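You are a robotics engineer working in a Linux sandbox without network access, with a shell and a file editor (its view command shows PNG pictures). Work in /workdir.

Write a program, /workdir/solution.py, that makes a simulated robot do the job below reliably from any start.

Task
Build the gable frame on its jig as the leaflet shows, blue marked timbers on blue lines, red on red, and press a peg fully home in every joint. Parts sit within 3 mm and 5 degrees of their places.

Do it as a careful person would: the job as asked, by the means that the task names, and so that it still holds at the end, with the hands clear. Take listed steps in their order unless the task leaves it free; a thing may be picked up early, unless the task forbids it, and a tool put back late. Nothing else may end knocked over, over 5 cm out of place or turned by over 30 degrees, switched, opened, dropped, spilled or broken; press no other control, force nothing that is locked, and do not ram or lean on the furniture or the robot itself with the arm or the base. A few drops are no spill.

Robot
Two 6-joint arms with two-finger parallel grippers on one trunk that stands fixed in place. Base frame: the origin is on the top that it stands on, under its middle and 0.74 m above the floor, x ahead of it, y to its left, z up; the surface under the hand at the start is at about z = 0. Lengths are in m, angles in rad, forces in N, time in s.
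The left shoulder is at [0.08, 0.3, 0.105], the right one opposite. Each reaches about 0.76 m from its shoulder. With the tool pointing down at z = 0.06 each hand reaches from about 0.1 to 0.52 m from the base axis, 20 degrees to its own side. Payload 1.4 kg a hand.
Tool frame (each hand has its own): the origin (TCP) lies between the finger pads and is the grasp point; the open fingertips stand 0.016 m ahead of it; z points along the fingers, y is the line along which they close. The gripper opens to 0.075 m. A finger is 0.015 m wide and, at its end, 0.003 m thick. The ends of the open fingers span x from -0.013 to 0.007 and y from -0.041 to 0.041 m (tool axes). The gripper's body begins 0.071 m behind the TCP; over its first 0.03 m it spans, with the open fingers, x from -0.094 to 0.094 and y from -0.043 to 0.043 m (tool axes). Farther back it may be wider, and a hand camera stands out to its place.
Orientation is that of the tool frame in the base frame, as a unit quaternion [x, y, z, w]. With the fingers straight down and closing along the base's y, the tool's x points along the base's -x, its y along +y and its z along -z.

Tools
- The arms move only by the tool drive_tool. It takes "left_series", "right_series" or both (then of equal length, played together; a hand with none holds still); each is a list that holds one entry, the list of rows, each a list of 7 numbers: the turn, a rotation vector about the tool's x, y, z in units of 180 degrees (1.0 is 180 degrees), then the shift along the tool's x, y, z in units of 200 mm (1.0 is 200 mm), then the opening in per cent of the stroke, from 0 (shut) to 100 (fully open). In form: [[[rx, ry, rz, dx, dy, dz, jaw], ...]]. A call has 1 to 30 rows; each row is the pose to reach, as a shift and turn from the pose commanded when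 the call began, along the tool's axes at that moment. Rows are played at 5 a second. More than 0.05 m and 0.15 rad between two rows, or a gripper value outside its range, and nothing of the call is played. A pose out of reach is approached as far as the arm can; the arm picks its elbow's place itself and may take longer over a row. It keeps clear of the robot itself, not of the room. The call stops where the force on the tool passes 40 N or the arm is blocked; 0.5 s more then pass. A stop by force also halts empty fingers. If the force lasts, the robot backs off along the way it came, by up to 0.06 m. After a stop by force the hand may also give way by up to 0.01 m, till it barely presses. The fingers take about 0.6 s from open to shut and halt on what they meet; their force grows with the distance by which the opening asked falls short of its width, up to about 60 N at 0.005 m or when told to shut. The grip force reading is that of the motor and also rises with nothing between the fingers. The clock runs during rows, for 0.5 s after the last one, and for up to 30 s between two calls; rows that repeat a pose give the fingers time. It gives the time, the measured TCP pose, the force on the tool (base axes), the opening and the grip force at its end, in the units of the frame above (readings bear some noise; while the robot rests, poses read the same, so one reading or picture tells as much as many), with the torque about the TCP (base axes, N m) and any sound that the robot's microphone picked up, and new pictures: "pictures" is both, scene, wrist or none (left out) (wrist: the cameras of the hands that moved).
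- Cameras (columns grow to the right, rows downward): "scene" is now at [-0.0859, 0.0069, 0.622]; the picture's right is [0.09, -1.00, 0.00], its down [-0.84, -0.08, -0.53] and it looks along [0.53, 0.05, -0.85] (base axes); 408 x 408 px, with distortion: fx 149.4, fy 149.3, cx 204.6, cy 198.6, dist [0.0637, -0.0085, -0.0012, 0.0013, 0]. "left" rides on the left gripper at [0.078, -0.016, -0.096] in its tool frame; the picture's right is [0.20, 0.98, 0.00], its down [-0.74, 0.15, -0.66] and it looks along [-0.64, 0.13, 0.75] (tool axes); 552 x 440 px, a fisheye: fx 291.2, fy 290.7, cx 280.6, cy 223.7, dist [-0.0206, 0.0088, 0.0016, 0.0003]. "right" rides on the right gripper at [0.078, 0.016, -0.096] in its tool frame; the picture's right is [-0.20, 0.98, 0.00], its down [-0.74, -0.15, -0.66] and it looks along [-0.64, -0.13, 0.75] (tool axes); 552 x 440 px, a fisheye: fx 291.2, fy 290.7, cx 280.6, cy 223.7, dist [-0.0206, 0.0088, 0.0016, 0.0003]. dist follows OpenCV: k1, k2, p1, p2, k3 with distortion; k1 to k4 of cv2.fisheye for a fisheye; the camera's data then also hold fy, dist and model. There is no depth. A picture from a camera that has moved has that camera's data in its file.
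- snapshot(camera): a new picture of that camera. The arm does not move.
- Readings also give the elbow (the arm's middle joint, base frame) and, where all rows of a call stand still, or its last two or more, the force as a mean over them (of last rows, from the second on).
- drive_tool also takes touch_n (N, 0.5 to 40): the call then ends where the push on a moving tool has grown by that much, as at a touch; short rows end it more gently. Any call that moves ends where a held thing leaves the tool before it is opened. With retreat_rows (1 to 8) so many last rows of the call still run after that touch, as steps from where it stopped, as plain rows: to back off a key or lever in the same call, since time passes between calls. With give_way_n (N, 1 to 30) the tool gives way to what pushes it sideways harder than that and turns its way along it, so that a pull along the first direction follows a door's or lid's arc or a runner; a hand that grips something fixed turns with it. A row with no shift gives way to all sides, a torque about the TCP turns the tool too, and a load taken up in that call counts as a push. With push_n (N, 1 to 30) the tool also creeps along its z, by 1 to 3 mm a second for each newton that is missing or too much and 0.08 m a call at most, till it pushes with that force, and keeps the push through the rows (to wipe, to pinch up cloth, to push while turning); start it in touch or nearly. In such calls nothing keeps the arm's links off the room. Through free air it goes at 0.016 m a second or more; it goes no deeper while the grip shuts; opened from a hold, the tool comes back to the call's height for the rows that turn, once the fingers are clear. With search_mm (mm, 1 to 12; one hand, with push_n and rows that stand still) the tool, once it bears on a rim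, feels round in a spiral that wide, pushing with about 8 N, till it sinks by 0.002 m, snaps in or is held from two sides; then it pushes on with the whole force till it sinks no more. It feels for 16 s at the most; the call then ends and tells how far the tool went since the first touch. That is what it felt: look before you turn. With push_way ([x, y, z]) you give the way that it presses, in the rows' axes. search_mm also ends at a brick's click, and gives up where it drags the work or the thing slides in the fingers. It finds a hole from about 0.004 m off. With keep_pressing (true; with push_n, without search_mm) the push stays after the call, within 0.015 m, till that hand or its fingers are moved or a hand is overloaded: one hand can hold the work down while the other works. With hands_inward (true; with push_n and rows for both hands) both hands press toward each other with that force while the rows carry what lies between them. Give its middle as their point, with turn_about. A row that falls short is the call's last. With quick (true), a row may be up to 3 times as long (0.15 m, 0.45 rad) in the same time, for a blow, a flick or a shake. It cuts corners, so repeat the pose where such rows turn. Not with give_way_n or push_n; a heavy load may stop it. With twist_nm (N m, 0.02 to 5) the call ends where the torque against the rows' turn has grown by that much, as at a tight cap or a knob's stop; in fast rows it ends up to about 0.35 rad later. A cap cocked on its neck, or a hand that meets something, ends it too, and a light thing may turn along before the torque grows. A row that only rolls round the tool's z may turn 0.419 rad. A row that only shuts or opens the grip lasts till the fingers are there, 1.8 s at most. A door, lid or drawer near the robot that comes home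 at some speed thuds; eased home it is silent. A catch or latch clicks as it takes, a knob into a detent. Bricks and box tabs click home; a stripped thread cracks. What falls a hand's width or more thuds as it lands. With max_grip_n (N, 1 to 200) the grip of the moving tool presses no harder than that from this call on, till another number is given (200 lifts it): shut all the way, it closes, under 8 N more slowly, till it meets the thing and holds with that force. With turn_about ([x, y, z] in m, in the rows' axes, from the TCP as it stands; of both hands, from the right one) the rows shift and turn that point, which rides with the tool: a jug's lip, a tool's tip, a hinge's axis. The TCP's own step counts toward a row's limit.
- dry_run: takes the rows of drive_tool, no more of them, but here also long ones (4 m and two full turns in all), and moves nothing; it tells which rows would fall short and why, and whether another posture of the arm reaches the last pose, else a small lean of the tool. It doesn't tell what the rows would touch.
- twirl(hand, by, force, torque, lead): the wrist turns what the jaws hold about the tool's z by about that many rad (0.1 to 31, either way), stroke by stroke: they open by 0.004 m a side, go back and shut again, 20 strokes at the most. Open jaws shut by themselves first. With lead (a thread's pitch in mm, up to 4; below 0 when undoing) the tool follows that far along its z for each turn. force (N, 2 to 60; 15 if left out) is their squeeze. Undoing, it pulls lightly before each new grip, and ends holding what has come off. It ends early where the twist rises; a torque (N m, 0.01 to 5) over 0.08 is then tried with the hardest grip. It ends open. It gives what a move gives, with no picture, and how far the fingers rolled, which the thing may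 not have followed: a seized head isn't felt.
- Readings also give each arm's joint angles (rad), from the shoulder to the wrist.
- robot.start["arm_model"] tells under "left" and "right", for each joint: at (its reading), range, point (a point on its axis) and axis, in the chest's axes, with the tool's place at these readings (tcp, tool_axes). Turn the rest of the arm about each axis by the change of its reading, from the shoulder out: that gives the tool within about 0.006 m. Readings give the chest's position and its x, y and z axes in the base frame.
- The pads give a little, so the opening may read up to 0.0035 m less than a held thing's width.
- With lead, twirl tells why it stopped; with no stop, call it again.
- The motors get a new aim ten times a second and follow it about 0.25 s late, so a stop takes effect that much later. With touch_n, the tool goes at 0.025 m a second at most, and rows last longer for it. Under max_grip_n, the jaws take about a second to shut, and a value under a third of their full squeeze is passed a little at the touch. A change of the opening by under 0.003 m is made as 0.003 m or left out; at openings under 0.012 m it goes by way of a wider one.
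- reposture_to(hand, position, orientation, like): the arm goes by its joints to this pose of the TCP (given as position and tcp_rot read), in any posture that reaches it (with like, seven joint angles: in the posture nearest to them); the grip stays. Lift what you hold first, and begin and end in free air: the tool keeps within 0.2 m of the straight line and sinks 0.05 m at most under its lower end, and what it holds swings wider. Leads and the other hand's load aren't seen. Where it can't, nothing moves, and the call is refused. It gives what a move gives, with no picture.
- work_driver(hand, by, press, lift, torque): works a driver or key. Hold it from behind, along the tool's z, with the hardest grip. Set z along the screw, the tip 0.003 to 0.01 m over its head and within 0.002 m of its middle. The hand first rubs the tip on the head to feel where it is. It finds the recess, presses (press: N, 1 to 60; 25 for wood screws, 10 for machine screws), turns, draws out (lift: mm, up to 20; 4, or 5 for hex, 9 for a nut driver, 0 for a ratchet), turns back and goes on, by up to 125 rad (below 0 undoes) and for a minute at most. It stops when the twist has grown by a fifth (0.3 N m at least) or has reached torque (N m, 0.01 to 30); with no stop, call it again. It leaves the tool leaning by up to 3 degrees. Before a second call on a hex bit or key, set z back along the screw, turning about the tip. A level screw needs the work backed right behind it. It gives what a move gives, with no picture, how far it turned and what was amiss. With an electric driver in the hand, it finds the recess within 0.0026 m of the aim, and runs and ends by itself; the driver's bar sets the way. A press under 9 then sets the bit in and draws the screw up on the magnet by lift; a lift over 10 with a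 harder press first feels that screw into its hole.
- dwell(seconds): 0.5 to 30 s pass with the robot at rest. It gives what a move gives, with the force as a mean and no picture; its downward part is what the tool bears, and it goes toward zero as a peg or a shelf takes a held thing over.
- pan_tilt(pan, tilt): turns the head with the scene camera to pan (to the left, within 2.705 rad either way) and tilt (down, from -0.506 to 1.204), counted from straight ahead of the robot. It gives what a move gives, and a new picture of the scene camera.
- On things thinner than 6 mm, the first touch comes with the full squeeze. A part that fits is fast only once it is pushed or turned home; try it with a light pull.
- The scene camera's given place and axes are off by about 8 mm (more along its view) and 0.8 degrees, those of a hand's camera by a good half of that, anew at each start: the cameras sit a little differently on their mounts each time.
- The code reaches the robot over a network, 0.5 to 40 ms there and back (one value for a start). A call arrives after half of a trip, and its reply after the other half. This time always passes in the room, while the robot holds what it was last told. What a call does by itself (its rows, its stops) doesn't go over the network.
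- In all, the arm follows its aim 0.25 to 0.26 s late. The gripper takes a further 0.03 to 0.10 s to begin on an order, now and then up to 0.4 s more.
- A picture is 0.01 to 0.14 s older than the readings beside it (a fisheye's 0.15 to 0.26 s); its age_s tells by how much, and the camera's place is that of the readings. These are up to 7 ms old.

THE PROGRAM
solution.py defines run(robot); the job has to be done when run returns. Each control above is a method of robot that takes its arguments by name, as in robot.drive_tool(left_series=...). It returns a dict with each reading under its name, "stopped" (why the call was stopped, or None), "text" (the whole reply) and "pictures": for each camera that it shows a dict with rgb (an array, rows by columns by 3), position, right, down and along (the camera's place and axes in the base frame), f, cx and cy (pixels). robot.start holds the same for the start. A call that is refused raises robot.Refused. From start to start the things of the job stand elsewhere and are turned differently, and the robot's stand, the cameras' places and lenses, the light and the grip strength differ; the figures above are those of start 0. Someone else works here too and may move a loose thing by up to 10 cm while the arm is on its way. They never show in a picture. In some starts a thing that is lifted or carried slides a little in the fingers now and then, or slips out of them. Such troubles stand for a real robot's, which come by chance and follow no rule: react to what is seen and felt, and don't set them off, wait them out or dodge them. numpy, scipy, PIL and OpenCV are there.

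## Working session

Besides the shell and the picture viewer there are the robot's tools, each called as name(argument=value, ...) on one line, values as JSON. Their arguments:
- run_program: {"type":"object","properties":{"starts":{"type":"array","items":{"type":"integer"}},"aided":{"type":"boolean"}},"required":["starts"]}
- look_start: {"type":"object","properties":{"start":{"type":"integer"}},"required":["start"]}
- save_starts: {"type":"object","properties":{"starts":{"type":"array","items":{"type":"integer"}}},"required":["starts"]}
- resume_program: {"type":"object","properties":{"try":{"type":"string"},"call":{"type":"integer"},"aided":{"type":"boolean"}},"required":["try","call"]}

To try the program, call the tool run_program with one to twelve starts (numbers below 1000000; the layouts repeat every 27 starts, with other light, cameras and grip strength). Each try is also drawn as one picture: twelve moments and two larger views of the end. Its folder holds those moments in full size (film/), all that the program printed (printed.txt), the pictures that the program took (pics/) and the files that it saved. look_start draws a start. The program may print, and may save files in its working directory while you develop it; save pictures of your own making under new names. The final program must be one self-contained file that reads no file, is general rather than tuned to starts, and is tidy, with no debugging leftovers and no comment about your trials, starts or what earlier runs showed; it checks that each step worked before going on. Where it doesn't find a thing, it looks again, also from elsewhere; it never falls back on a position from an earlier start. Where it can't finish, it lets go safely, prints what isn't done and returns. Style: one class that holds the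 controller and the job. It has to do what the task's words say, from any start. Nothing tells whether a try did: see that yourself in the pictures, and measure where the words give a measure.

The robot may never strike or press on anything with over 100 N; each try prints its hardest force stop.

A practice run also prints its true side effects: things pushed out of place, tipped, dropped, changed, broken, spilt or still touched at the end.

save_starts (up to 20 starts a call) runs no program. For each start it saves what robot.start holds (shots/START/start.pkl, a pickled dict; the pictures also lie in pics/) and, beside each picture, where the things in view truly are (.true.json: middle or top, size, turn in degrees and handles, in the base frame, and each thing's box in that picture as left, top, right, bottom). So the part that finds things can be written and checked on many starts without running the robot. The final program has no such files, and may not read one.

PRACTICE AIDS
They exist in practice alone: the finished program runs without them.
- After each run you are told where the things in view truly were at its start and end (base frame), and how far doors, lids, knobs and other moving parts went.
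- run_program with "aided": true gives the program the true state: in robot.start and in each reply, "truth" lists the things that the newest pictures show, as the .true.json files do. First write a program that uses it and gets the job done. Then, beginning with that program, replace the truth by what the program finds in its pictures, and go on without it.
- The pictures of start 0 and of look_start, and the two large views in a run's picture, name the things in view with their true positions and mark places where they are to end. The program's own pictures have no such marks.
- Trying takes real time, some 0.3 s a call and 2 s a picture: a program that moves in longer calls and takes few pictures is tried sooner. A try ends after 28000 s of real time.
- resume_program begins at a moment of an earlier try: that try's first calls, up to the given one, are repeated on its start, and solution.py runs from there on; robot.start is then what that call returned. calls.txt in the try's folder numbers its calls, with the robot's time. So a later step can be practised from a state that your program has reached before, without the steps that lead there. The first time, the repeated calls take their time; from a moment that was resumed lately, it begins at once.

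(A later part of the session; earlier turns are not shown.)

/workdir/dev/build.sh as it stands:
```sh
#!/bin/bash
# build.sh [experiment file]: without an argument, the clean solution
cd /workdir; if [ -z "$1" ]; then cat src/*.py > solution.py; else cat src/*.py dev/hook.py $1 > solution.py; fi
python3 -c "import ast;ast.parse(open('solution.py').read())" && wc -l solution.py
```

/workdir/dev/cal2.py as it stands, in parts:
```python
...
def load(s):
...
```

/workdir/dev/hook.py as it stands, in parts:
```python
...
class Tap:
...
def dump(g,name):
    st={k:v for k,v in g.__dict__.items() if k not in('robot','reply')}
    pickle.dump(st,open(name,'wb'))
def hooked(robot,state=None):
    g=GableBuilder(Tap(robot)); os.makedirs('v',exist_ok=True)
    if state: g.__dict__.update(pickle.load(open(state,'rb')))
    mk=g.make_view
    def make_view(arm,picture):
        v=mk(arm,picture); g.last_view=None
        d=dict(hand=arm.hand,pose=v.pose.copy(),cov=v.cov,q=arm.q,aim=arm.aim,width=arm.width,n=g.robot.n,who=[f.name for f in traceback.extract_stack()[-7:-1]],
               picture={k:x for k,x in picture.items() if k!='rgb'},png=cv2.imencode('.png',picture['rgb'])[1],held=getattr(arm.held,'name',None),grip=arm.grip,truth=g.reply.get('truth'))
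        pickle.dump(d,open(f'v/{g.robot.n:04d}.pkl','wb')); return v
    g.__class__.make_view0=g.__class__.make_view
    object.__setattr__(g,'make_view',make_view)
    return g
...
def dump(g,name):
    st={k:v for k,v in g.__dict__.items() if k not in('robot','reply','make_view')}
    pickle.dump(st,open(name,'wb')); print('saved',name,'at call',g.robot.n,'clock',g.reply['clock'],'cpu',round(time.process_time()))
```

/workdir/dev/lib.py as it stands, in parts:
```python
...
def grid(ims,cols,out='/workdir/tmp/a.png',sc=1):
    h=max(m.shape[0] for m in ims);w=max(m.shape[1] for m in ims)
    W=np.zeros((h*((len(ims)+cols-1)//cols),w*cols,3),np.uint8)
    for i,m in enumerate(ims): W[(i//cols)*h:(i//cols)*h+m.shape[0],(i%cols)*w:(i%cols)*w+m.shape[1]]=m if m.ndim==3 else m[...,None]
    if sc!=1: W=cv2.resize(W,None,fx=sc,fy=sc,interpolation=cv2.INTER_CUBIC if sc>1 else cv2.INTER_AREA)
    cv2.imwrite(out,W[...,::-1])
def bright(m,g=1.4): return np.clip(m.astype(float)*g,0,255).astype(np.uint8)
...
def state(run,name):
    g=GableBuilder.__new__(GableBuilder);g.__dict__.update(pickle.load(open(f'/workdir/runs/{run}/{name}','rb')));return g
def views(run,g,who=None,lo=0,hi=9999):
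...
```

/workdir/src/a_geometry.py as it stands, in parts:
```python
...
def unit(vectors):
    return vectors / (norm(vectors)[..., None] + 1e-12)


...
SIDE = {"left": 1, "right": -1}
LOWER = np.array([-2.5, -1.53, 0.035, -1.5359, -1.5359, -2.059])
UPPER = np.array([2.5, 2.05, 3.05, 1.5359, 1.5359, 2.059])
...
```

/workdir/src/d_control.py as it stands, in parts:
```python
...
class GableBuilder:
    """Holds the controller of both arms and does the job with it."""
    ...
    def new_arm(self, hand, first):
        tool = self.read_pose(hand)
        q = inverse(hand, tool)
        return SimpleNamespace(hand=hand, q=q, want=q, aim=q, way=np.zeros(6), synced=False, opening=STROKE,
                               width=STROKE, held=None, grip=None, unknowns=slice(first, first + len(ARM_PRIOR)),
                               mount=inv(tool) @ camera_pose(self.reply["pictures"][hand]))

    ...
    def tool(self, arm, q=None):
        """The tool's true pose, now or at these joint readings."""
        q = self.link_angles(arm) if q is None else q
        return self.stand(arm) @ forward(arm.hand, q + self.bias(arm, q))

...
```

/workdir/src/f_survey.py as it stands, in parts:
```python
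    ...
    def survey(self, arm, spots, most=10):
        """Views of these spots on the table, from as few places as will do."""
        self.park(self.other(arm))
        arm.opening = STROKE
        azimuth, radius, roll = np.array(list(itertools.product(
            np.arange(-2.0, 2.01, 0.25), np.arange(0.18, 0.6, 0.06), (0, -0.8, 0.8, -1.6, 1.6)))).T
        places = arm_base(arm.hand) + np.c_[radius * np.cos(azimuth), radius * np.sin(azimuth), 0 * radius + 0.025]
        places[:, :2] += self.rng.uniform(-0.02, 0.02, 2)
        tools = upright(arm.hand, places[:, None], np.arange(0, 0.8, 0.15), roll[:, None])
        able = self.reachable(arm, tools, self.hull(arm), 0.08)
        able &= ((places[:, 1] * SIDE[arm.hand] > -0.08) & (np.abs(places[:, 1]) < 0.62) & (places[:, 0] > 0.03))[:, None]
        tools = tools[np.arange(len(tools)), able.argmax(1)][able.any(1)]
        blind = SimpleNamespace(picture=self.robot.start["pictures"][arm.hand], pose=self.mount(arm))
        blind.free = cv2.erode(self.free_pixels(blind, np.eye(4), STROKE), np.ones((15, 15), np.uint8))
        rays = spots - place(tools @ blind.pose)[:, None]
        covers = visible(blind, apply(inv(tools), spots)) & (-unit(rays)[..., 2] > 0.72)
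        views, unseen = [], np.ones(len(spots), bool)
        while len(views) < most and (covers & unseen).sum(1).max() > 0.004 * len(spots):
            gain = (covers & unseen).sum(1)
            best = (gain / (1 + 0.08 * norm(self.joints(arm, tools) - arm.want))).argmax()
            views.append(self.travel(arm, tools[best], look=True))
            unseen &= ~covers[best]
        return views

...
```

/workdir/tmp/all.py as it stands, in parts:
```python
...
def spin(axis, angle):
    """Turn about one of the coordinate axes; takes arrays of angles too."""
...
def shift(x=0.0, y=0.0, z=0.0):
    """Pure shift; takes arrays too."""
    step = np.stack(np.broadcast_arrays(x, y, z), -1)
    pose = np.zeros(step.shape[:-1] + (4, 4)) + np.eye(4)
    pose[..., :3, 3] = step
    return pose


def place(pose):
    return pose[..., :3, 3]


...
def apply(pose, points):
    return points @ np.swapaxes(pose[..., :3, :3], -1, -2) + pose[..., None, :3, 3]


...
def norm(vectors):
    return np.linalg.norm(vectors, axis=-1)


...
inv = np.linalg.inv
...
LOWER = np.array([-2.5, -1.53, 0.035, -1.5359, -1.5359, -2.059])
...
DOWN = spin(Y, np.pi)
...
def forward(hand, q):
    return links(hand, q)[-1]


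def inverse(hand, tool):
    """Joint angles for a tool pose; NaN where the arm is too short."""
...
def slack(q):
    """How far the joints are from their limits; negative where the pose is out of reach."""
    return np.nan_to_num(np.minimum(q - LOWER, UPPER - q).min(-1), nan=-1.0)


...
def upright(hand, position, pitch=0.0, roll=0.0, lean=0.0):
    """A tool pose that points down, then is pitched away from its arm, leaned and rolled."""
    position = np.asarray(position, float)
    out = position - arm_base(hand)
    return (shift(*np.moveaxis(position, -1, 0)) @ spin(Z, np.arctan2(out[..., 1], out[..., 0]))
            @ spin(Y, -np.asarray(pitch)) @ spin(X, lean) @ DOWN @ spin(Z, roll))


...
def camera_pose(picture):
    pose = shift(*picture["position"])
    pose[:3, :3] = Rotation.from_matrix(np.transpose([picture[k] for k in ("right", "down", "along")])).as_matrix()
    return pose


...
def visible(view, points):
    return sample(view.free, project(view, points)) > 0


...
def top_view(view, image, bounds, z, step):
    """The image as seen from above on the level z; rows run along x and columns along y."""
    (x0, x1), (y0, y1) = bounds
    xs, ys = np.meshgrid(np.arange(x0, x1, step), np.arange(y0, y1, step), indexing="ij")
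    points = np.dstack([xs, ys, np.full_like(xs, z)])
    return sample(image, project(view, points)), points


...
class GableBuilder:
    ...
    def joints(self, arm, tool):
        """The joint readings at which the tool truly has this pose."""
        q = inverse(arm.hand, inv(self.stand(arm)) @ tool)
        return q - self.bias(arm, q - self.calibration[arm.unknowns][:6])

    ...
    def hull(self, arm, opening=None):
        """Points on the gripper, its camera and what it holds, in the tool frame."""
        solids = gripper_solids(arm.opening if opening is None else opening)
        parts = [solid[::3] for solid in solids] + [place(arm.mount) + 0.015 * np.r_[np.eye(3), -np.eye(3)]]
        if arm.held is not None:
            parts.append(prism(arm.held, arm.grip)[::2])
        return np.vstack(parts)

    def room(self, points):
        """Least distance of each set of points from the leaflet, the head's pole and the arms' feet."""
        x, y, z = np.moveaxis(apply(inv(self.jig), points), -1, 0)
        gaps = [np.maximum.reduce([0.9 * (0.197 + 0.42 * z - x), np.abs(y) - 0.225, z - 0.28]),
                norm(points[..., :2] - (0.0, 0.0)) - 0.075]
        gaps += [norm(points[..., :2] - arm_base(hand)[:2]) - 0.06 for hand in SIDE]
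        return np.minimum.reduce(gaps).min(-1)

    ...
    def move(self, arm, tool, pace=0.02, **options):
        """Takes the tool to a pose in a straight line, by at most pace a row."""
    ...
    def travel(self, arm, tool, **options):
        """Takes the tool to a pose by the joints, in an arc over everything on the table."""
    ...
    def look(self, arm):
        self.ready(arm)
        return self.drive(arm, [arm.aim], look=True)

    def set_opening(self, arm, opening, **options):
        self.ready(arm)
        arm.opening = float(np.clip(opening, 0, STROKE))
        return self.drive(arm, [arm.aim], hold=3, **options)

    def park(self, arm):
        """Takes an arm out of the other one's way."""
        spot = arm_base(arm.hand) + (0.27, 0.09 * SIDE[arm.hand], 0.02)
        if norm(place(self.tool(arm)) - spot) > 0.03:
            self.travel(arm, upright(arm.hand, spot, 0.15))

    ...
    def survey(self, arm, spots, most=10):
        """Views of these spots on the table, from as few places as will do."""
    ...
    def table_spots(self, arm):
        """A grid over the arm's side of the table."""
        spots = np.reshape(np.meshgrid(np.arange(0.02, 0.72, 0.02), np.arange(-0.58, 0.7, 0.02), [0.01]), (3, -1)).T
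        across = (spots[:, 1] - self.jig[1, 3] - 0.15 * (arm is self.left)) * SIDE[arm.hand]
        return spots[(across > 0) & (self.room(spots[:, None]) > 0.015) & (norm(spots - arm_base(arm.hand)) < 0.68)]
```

View /workdir/tmp/a.png

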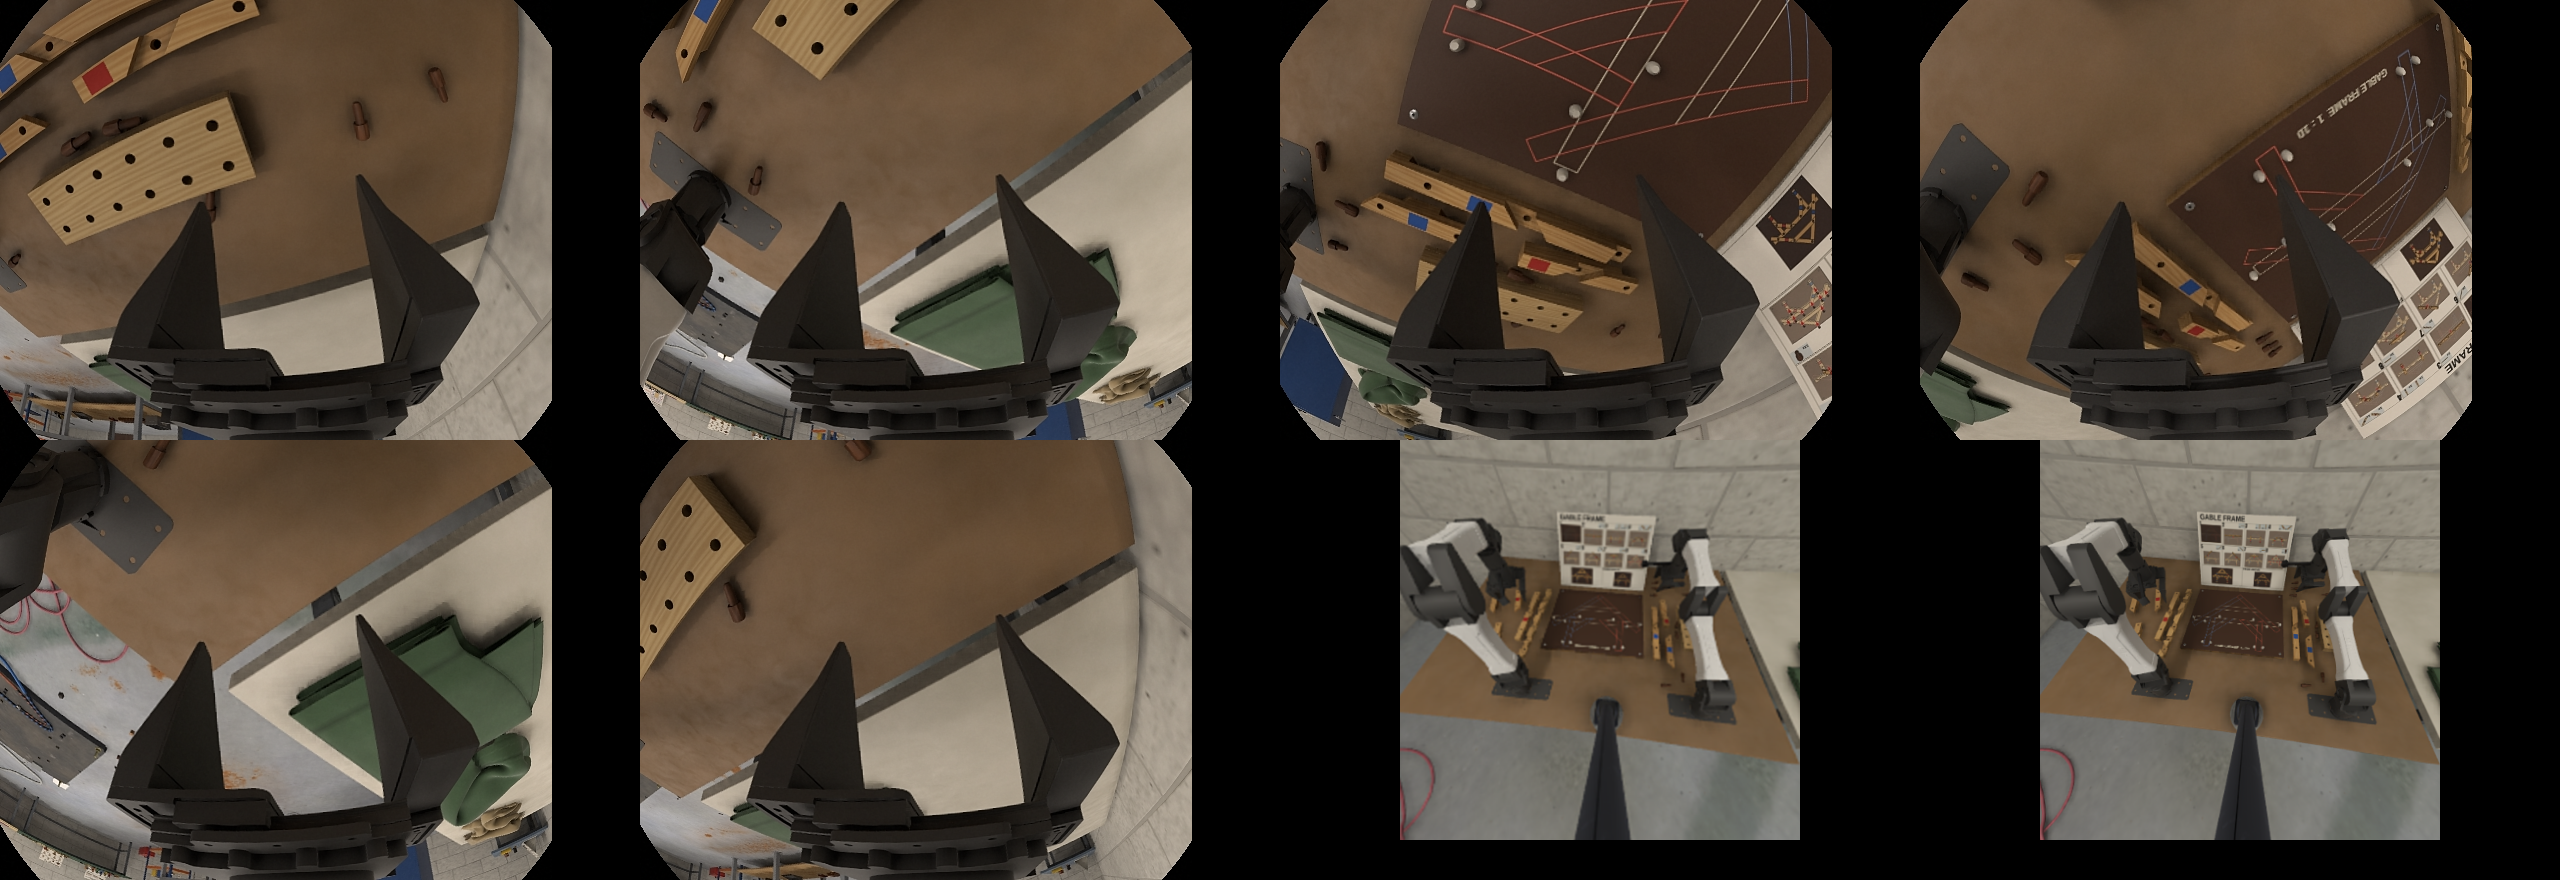

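```bash
cd /workdir && python3 - <<'EOF'
exec(open('/workdir/dev/lib.py').read())
g=state('008_start1','cal.pkl');g.robot=SimpleNamespace(start=pickle.load(open('shots/1/start.pkl','rb')))
def trav(arm,T,**k):
    arm.want=arm.q=g.joints(arm,T);print(place(T),arm.want,g.room(apply(T,g.hull(arm))).round(3))
g.travel=trav;g.park=lambda a:0
g.survey(g.right,g.table_spots(g.right),8)
m=[]
for s in (0,2,3,4,5,6,7,8,11,12,13):
    m.append(min(pickle.load(open(f,'rb'))['q'][2] for f in glob.glob(f'runs/008_start{s}/v/*')))
print(np.array(m))
EOF
```

```text
[ 0.482 -0.317  0.13 ] [-0.15   0.455  1.233  1.216  0.03   1.527] 0.121
[ 0.273 -0.433  0.13 ] [-0.724 -0.077  1.856  1.275  0.002  1.467] 0.123
[ 0.326 -0.072  0.13 ] [0.581 0.301 1.427 1.32  0.027 1.506] 0.182
[ 0.138 -0.09   0.13 ] [ 0.959 -0.45   2.164  1.037  0.106  1.395] 0.007
[ 0.119 -0.488  0.13 ] [-1.395 -0.173  1.93   1.287 -0.008  0.708] 0.089
[ 0.527 -0.436  0.13 ] [-0.376  0.819  0.635  1.448  0.023  1.543] 0.198
[ 0.585 -0.184  0.13 ] [0.128 1.014 0.296 1.441 0.045 1.551] 0.017
[ 0.282 -0.113  0.13 ] [0.599 0.186 1.572 1.291 0.027 0.733] 0.134
[0.316 0.453 0.442 0.375 0.719 0.425 0.793 0.389 0.694 0.414 0.476]
```

```bash
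cd /workdir && sed -i 's/^LOWER = np.array(\[-2.5, -1.53, 0.035, -1.5359, -1.5359, -2.059\])/LOWER = np.array([-2.5, -1.53, 0.5, -1.5359, -1.5359, -2.059])  # the elbow is never let straight/' src/a_geometry.py && cat > tmp/t10.py <<'EOF'
exec(open('/workdir/dev/lib.py').read())
ims=[]
for s in (0,2,3,4,5,6,7,8,11,12,13):
    g=state(f'008_start{s}','survey.pkl');V=[v for v in views(f'008_start{s}',g,'survey') if v.hand=='right']
    acc=0;ws=1e-9
    for v in V:
        im,pts=top_view(v,v.picture['rgb'].astype(np.float32),((-.03,.72),(-.55,.1)),.008,.0012);d=pts-place(v.pose)
        w=(visible(v,pts)*(-unit(d)[...,2])**16)[...,None];acc=acc+im*w;ws=ws+w
    ims.append(bright(acc/ws,1.4)[::-1,::-1])
grid(ims,4)
EOF
python3 tmp/t10.py
```

```text
(no output)
```

View /workdir/tmp/a.png

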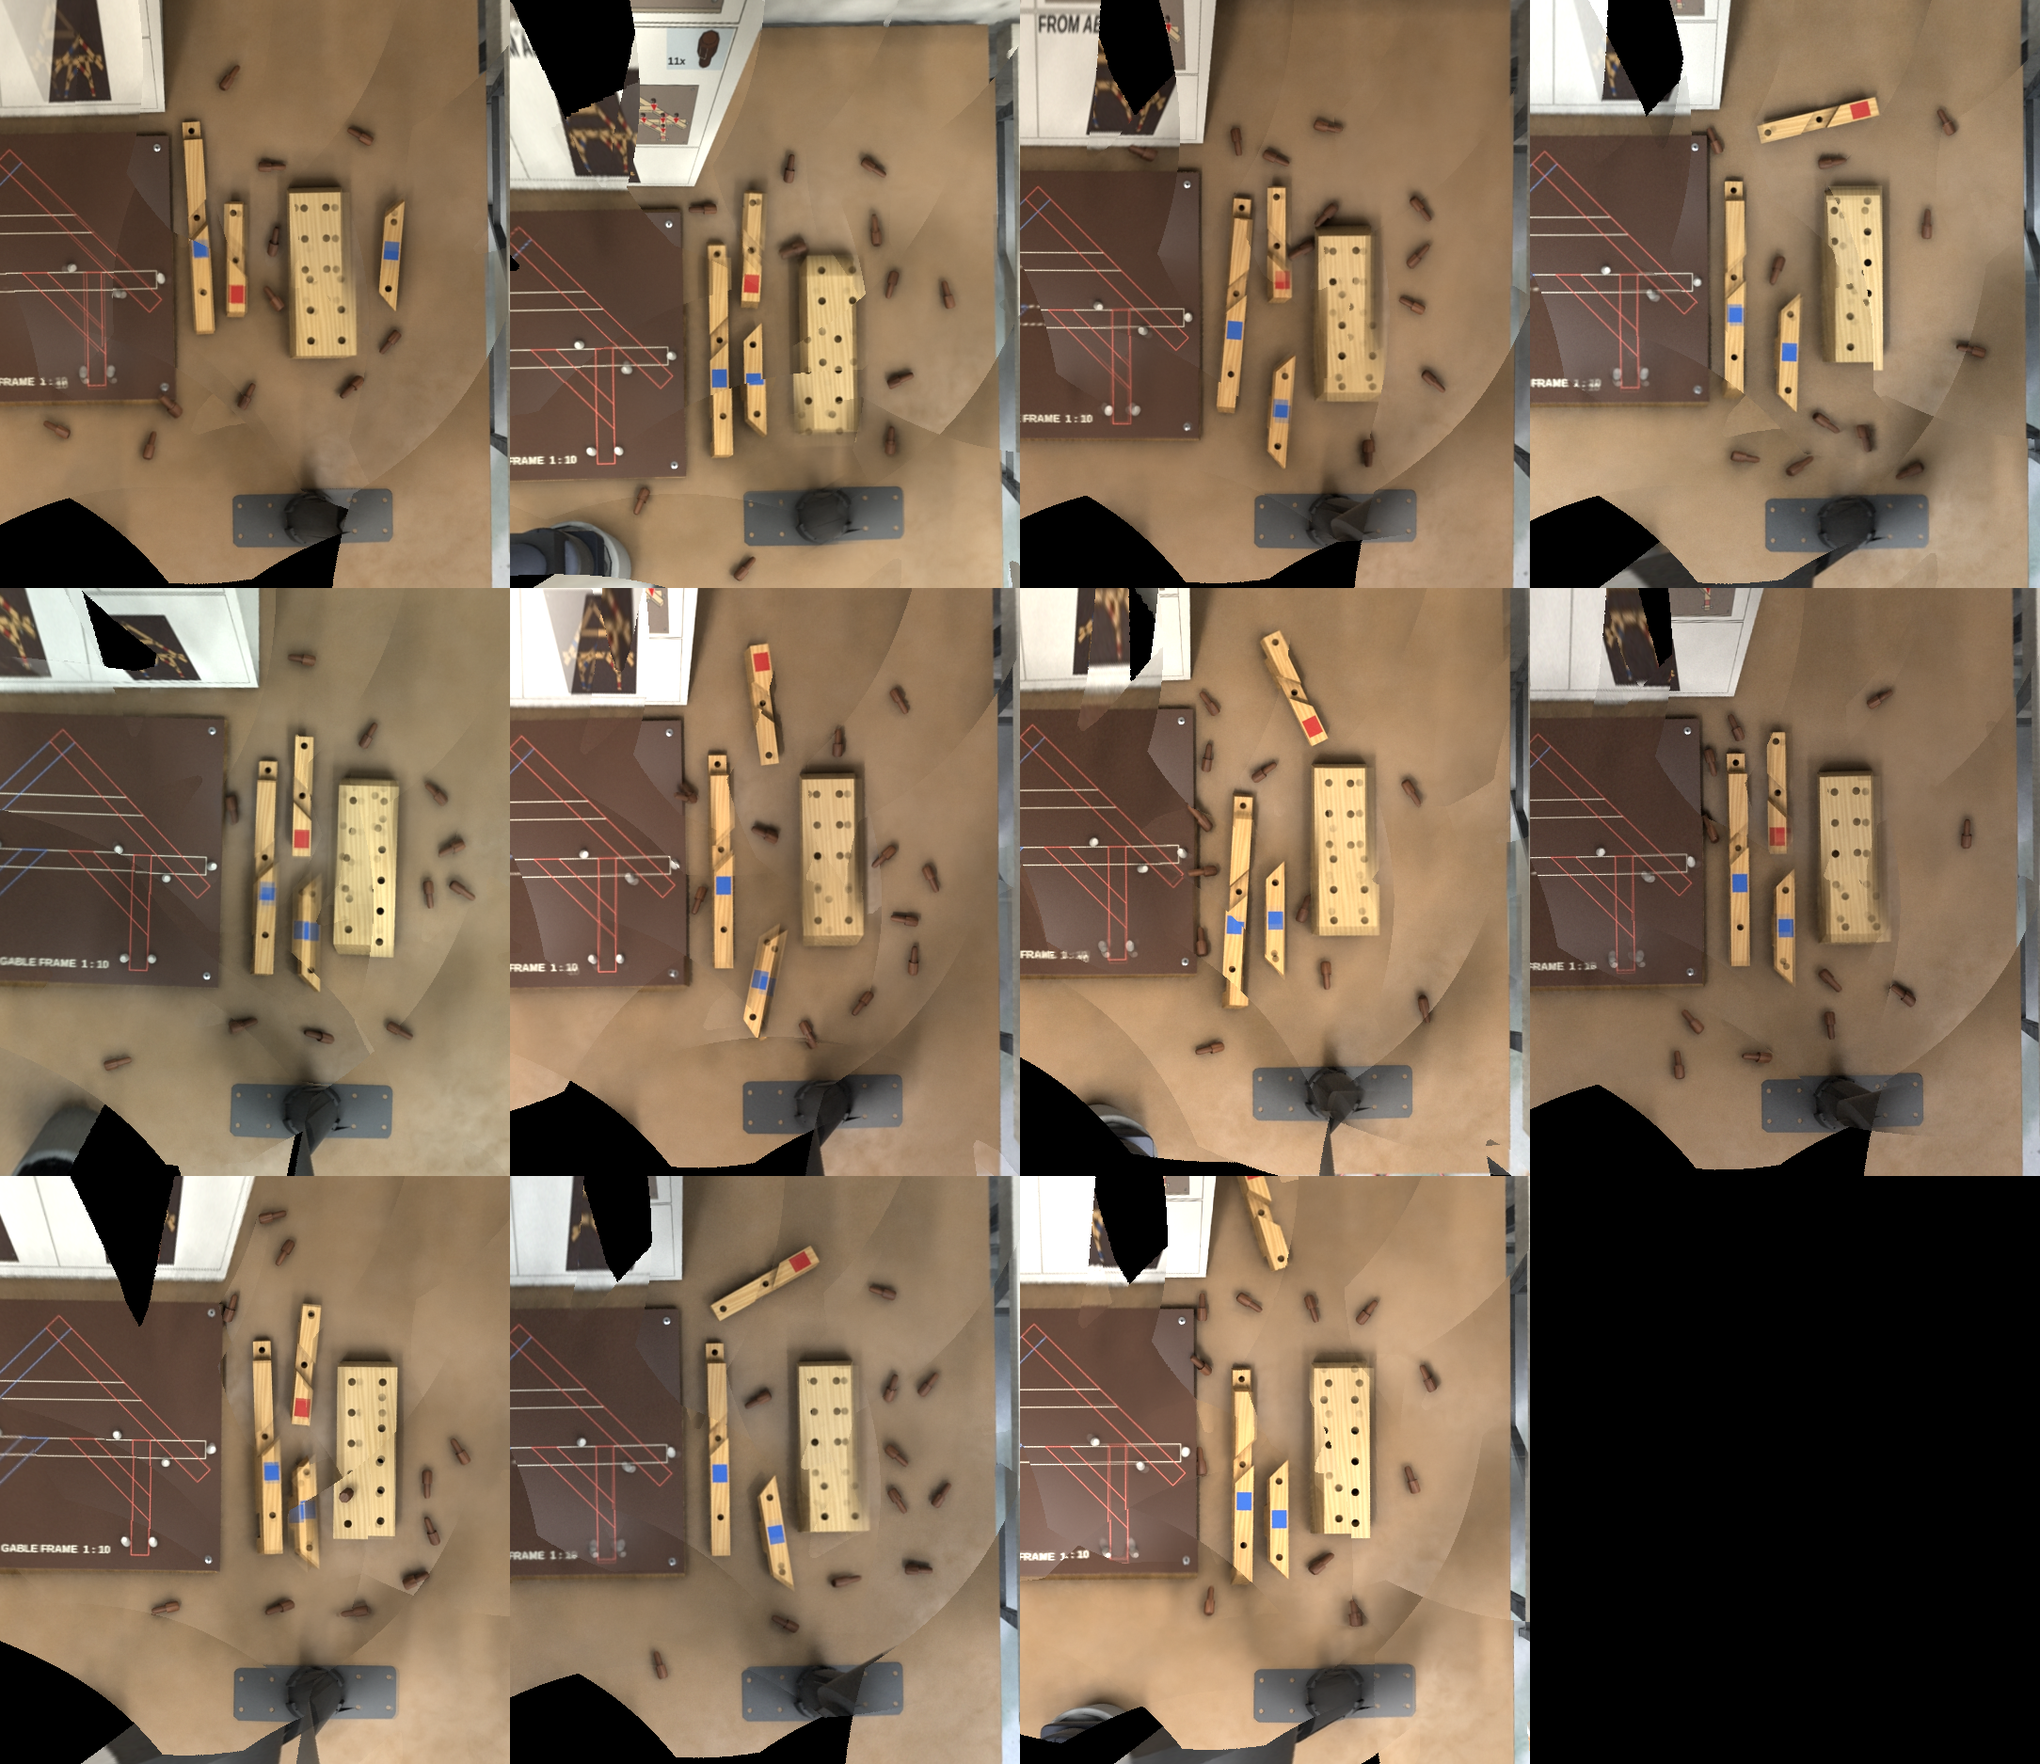

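```bash
cd /workdir
cat > tmp/t11.py <<'EOF'
exec(open('/workdir/dev/lib.py').read())
g=state('008_start0','cal.pkl');g.calibration[3:]=0
rng=np.random.default_rng(0);N=300000
R=shift(rng.uniform(.12,.42,N),rng.uniform(-.1,.15,N),rng.uniform(.06,.2,N));R[:,:3,:3]=Rotation.random(N,1).as_matrix()
qr=inverse('right',R);k=slack(qr)>.25;R=R[k];qr=qr[k]
PR=shift(.007,0,.010)@spin(Y,-np.pi/2);PL=shift(0,0,.02)@spin(Y,.26)
hr=g.hull(g.right,.008);hl=g.hull(g.left,.03)
for a in (0,np.pi):
    L=R@PR@spin(Z,a+np.pi/2)@inv(PL);ql=inverse('left',L);k=slack(ql)>.25
    R1,L1,q1,q2=R[k],L[k],qr[k],ql[k]
    A=apply(R1,hr);B=apply(L1,hl);ok=(np.minimum(A[...,2].min(1),B[...,2].min(1))>.06)&(np.minimum(g.room(A),g.room(B))>.03)
    R1,L1,q1,q2=R1[ok],L1[ok],q1[ok],q2[ok]
    print(a,len(R1),'left y in right tool',(inv(R1[0])@L1[0])[:3,:3].round(2).tolist())
    sc=np.minimum(np.minimum(slack(q1),slack(q2)),.6)-3*R1[:,2,3]
    for i in np.argsort(-sc)[:6]: print(place(R1[i]),'zR',R1[i,:3,2].round(2),'zL',L1[i,:3,2].round(2),q1[i].round(2),q2[i].round(2))
EOF
python3 tmp/t11.py
```

```text
0 353 left y in right tool [[-0.26, 0.0, -0.97], [0.97, 0.0, -0.26], [-0.0, -1.0, 0.0]]
[0.283 0.018 0.105] zR [-0.35  0.71 -0.62] zL [ 0.56 -0.37 -0.74] [0.55 0.41 1.79 0.83 0.9  1.1 ] [-1.25 -0.23  2.33  0.42  0.44  1.45]
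[ 0.285 -0.011  0.097] zR [-0.28  0.69 -0.66] zL [ 0.55 -0.45 -0.7 ] [0.49 0.32 1.9  0.8  0.84 1.12] [-1.25 -0.18  2.37  0.24  0.39  1.52]
[ 0.243 -0.047  0.083] zR [-0.27  0.63 -0.73] zL [ 0.22 -0.69 -0.69] [0.46 0.11 2.19 0.78 0.76 1.46] [-1.17 -0.24  2.46  0.11 -0.07  1.58]
[ 0.221 -0.091  0.098] zR [-0.28  0.71 -0.65] zL [ 0.07 -0.66 -0.75] [ 0.29 -0.01  2.33  0.92  0.86  1.37] [-1.21 -0.09  2.19  0.34 -0.17  1.56]
[0.214 0.121 0.121] zR [-0.38  0.69 -0.62] zL [ 0.62 -0.31 -0.72] [0.88 0.4  1.76 0.55 0.82 1.47] [-1.58 -0.64  2.49  0.9   0.67  1.06]
[0.226 0.132 0.131] zR [-0.5   0.6  -0.63] zL [ 0.65 -0.23 -0.73] [0.86 0.61 1.36 0.96 0.87 1.22] [-1.51 -0.58  2.41  0.96  0.69  0.94]
3.141592653589793 679 left y in right tool [[-0.26, 0.0, -0.97], [-0.97, -0.0, 0.26], [-0.0, 1.0, 0.0]]
[ 0.399 -0.053  0.089] zR [-0.    0.72 -0.7 ] zL [ 0.88 -0.33 -0.34] [0.28 0.43 1.75 0.69 0.76 1.14] [-0.93  0.13  2.37 -0.53  0.53 -1.05]
[ 0.405 -0.078  0.094] zR [ 0.21  0.71 -0.67] zL [ 0.82 -0.5  -0.27] [0.22 0.25 2.01 0.38 0.71 1.33] [-0.87  0.2   2.35 -0.69  0.31 -0.86]
[ 0.318 -0.096  0.096] zR [-0.11  0.64 -0.76] zL [ 0.57 -0.58 -0.57] [0.23 0.16 2.05 0.88 0.71 1.42] [-0.94  0.03  2.25 -0.09  0.12 -1.27]
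[0.302 0.018 0.103] zR [-0.28  0.72 -0.63] zL [ 0.74 -0.26 -0.62] [0.52 0.38 1.84 0.75 0.87 1.42] [-1.   -0.32  2.39  0.29  0.51 -1.4 ]
[ 0.391 -0.071  0.103] zR [ 0.01  0.6  -0.8 ] zL [ 0.83 -0.45 -0.32] [0.28 0.36 1.71 0.86 0.6  1.2 ] [-0.9   0.12  2.38 -0.58  0.38 -1.15]
[ 0.353 -0.069  0.109] zR [ 0.22  0.78 -0.58] zL [ 0.82 -0.47 -0.32] [0.26 0.05 2.28 0.2  0.77 1.46] [-1.    0.01  2.41 -0.48  0.46 -0.83]
```

```bash
cd /workdir && python3 - <<'EOF'
p='/workdir/src/d_control.py';s=open(p).read()
s=s.replace('''        q = inverse(hand, tool)
        return SimpleNamespace(hand=hand,''','''        q, picture = inverse(hand, tool), self.reply["pictures"][hand]
        return SimpleNamespace(hand=hand,''').replace('''mount=inv(tool) @ camera_pose(self.reply["pictures"][hand]))''','''lens=picture, mount=inv(tool) @ camera_pose(picture))''')
open(p,'w').write(s)
p='/workdir/src/f_survey.py';s=open(p).read()
s=s.replace('self.robot.start["pictures"][arm.hand]','arm.lens');open(p,'w').write(s)
p='/workdir/dev/hook.py';s=open(p).read()
s=s.replace('''    g=GableBuilder(Tap(robot)); os.makedirs('v',exist_ok=True)
    if state: g.__dict__.update(pickle.load(open(state,'rb')))
''','''    os.makedirs('v',exist_ok=True); cv2.setNumThreads(0)
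    if state:
        s=int(os.getcwd().split('start')[1].split('_')[0]); state=state.format(s)
        g=GableBuilder(SimpleNamespace(start=pickle.load(open(f'/workdir/shots/{s}/start.pkl','rb'))))
        st=pickle.load(open('/workdir/runs/'+state,'rb'))
        for new,old in zip(g.arms,st['arms']):
            for k,x in new.__dict__.items(): old.__dict__.setdefault(k,x)
        fresh=g.timbers
        for n,t in st['timbers'].items():
            for k,x in fresh[n].__dict__.items():
                if k not in('pose','seated') or k not in t.__dict__: t.__dict__[k]=x
        st.pop('lines'); g.__dict__.update(st); g.robot=Tap(robot); g.reply=robot.start
    else: g=GableBuilder(Tap(robot))
''')
open(p,'w').write(s)
EOF
cat > dev/x2.py <<'EOF'
def run(robot):
    g=hooked(robot,'008_start{}/cal.pkl'); L,R=g.left,g.right
    def show(a,t=''): print(t,a.hand,g.robot.n,'q-want',((a.q-a.want)*1e3).round(0),'F',g.reply[a.hand+'_contact_force'],'M',g.reply[a.hand+'_moment'],'w',a.width)
    PR=shift(.007,0,.010)@spin(Y,-np.pi/2);PL=shift(0,0,.02)@spin(Y,.26)
    TR=shift(.2,0,.11)@spin(Z,.25)@spin(X,.78)@DOWN@spin(Z,np.pi/2)
    TL=TR@PR@spin(Z,np.pi/2)@inv(PL)
    print(g.joints(R,TR),g.joints(L,TL))
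    R.opening=.008;L.opening=.028
    try:
        g.travel(R,TR,look=True);show(R)
        g.travel(L,TL@shift(z=-.05),look=True);show(L)
        for d in (-.03,-.02,-.01,-.005,0,.003):
            g.move(L,TL@shift(z=d),look=d in(-.01,0));show(L,d);show(R)
        print(g.reply['text'][:900])
        g.look(R); g.set_opening(L,.013,look=True);show(L)
    except Trouble as e: print(e,g.reply['text'][:1200])
    g.move(L,TL@shift(z=-.05)); g.park(R); L.opening=0; D=[]
    for spot,pit,roll in (((.06,.0),0,0),((.06,.0),.26,0),((-.06,.05),0,1.5),((.06,-.1),.3,1.0)):
        p=apply(g.jig,np.array([[*spot,.016]]))[0];T=upright('left',p,pit,roll)
        g.travel(L,shift(z=.03)@T)
        for d in (.004,0,-.005,-.01,-.02,-.035,-.02,-.005,.004):
            try: v=g.move(L,shift(z=d)@T,pace=.005,hold=3,look=d in(.004,-.035))
            except Trouble as e: print(e);break
            print(pit,roll,d,'dq',((L.q-L.aim)*1e3).round(0),'F',g.reply['left_contact_force'],'M',g.reply['left_moment'],'p',((place(g.tool(L))-p)*1e3).round(1))
            D.append((L.q,L.aim,g.reply['left_contact_force'],g.reply['left_moment'],d))
        g.move(L,shift(z=.03)@T)
    pickle.dump(D,open('kp.pkl','wb'))
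EOF
dev/build.sh dev/x2.py
```

```text
878 solution.py
```

resume_program(try="008_start0", call=20)

```text
start 0: the program crashed; ended at 63 s after 0 calls; force stops 0; side effects: none; picture: runs/009_start0/film.png
truly, at the start (base frame, m): tie beam middle [0.402, 0.338, 0.01], turned 1.0 degrees; collar beam middle [0.293, 0.577, 0.01], turned -66.0 degrees; blue marked post middle [0.234, 0.447, 0.01], turned 0.0 degrees; blue marked brace middle [0.398, -0.404, 0.01], turned -6.0 degrees; blue marked rafter middle [0.437, -0.159, 0.01], turned 2.0 degrees; red marked post middle [0.397, -0.206, 0.01], turned -1.0 degrees; red marked brace middle [0.483, 0.461, 0.01], turned 1.0 degrees; red marked rafter middle [0.374, 0.398, 0.01], turned 1.0 degrees; oak peg middle [0.229, -0.351, 0.007], turned 133.0 degrees; oak peg middle [0.182, 0.027, 0.007], turned 62.0 degrees; oak peg middle [0.345, -0.253, 0.007], turned 35.0 degrees; oak peg middle [0.417, -0.257, 0.007], turned -13.0 degrees; oak peg middle [0.207, -0.117, 0.011], turned 170.0 degrees; oak peg middle [0.628, -0.206, 0.007], turned -38.0 degrees; oak peg middle [0.285, -0.402, 0.007], turned 139.0 degrees; oak peg middle [0.512, -0.256, 0.007], turned -92.0 degrees
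truly, at the end (base frame, m): tie beam middle [0.402, 0.338, 0.01], turned 1.0 degrees; collar beam middle [0.293, 0.577, 0.01], turned -66.0 degrees; blue marked post middle [0.234, 0.447, 0.01], turned 0.0 degrees; blue marked brace middle [0.398, -0.404, 0.01], turned -6.0 degrees; blue marked rafter middle [0.437, -0.159, 0.01], turned 2.0 degrees; red marked post middle [0.397, -0.206, 0.01], turned -1.0 degrees; red marked brace middle [0.483, 0.461, 0.01], turned 1.0 degrees; red marked rafter middle [0.374, 0.398, 0.01], turned 1.0 degrees; oak peg middle [0.229, -0.351, 0.007], turned 133.0 degrees; oak peg middle [0.182, 0.027, 0.007], turned 62.0 degrees; oak peg middle [0.345, -0.253, 0.007], turned 35.0 degrees; oak peg middle [0.417, -0.257, 0.007], turned -13.0 degrees; oak peg middle [0.207, -0.117, 0.011], turned 170.0 degrees; oak peg middle [0.628, -0.206, 0.007], turned -38.0 degrees; oak peg middle [0.285, -0.402, 0.007], turned 139.0 degrees; oak peg middle [0.22, -0.218, 0.007], turned -28.0 degrees
[ 0.706 -0.161  2.365  0.515  0.656  2.246] [-0.994 -0.52   2.441  0.443 -0.495  1.851]
the right arm does not reach there clock: 62.7
left_position: [0.3436, 0.3945, 0.1309]
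left_tcp_rot: [-0.149, 0.983, 0.024, 0.109]
left_contact_force: [-1.7, -0.8, -0.8]
left_moment: [-0.02, -0.02, 0.05]
left_grip_width: 0.075
left_grip_force: 0.1
left_joint angles: [-0.312, 0.063, 0.0, 1.723, 1.133, 1.583, -0.014]
left_elbow: [0.0951, 0.311, 0.369]
right_position: [0.3117, -0.0891, 0.0843]
right_tcp_rot: [0.07, 0.997, -0.007, 0.007]
right_contact_force: [2.7, 2.5, 1.5]
right_moment: [0.03, 0.06, -0.02]
right_grip_width: 0.075
right_grip_force: 0.1
right_joint angles: [0.616, 0.34, 0.0, 1.585, 1.215, 1.592, 0.756]
right_elbow: [0.1479, -0.2381, 0.354]
right joints allow a turn about the tool's z of: [1.222, -2.967]
chest position: [-0.0001, -0.0001, 0.105]
chest axes: [[1.0, 0.0, 0.0], [0.0, 1.0, 0.0], [0.0, 0.0, 1.0]]
head pan, tilt: [0.093, 1.014]
Traceback (most recent call last):
  File "solution.py", line 868, in run
    g.move(L,TL@shift(z=-.05)); g.park(R); L.opening=0; D=[]
    ~~~~~~^^^^^^^^^^^^^^^^^^^^
  File "solution.py", line 698, in move
    raise Trouble(f"the {arm.hand} arm does not reach there")
<run_path>.Trouble: the left arm does not reach there
```

```bash
cd /workdir && cat > tmp/t12.py <<'EOF'
exec(open('/workdir/dev/lib.py').read())
g=state('008_start0','cal.pkl');g.calibration[3:]=0
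rng=np.random.default_rng(0)
PR=shift(.007,0,.010)@spin(Y,-np.pi/2);PL=shift(0,0,.02)@spin(Y,.26)
hr=g.hull(g.right,.008);hl=g.hull(g.left,.03)
q=np.array([0.46,0.11,2.19,0.78,0.76,1.46]);sd=.2
for it in range(12):
    Q=q+rng.normal(size=(3000,6))*sd;R=forward('right',Q);L=R@PR@spin(Z,np.pi/2)@inv(PL);ql=inverse('left',L);A=apply(R,hr);B=apply(L,hl)
    sc=np.minimum(np.minimum(slack(Q),slack(ql)),.55)-3*norm(place(R)-(.2,-.02,.09))+20*np.minimum(np.minimum(A[...,2].min(1),B[...,2].min(1))-.075,0)+20*np.minimum(np.minimum(g.room(A),g.room(B))-.04,0)
    i=sc.argmax();q=Q[i];sd*=.7
print(q.round(2),ql[i].round(2),R[i],L[i],A[i,:,2].min(),B[i,:,2].min(),g.room(A)[i],g.room(B)[i],sep='\n')
EOF
python3 tmp/t12.py
```

```text
[0.55 0.22 2.02 0.98 0.81 1.51]
[-1.1  -0.39  2.44  0.3  -0.2   1.45]
[[-0.363  0.828 -0.428  0.23 ]
 [ 0.586  0.56   0.585 -0.019]
 [ 0.724 -0.039 -0.688  0.1  ]
 [ 0.     0.     0.     1.   ]]
[[ 0.893  0.428  0.138  0.22 ]
 [ 0.391 -0.585 -0.71   0.005]
 [-0.224  0.688 -0.69   0.112]
 [ 0.     0.     0.     1.   ]]
0.07555852457799574
0.08731326948290168
0.13995993928626166
0.039998250499956506
```

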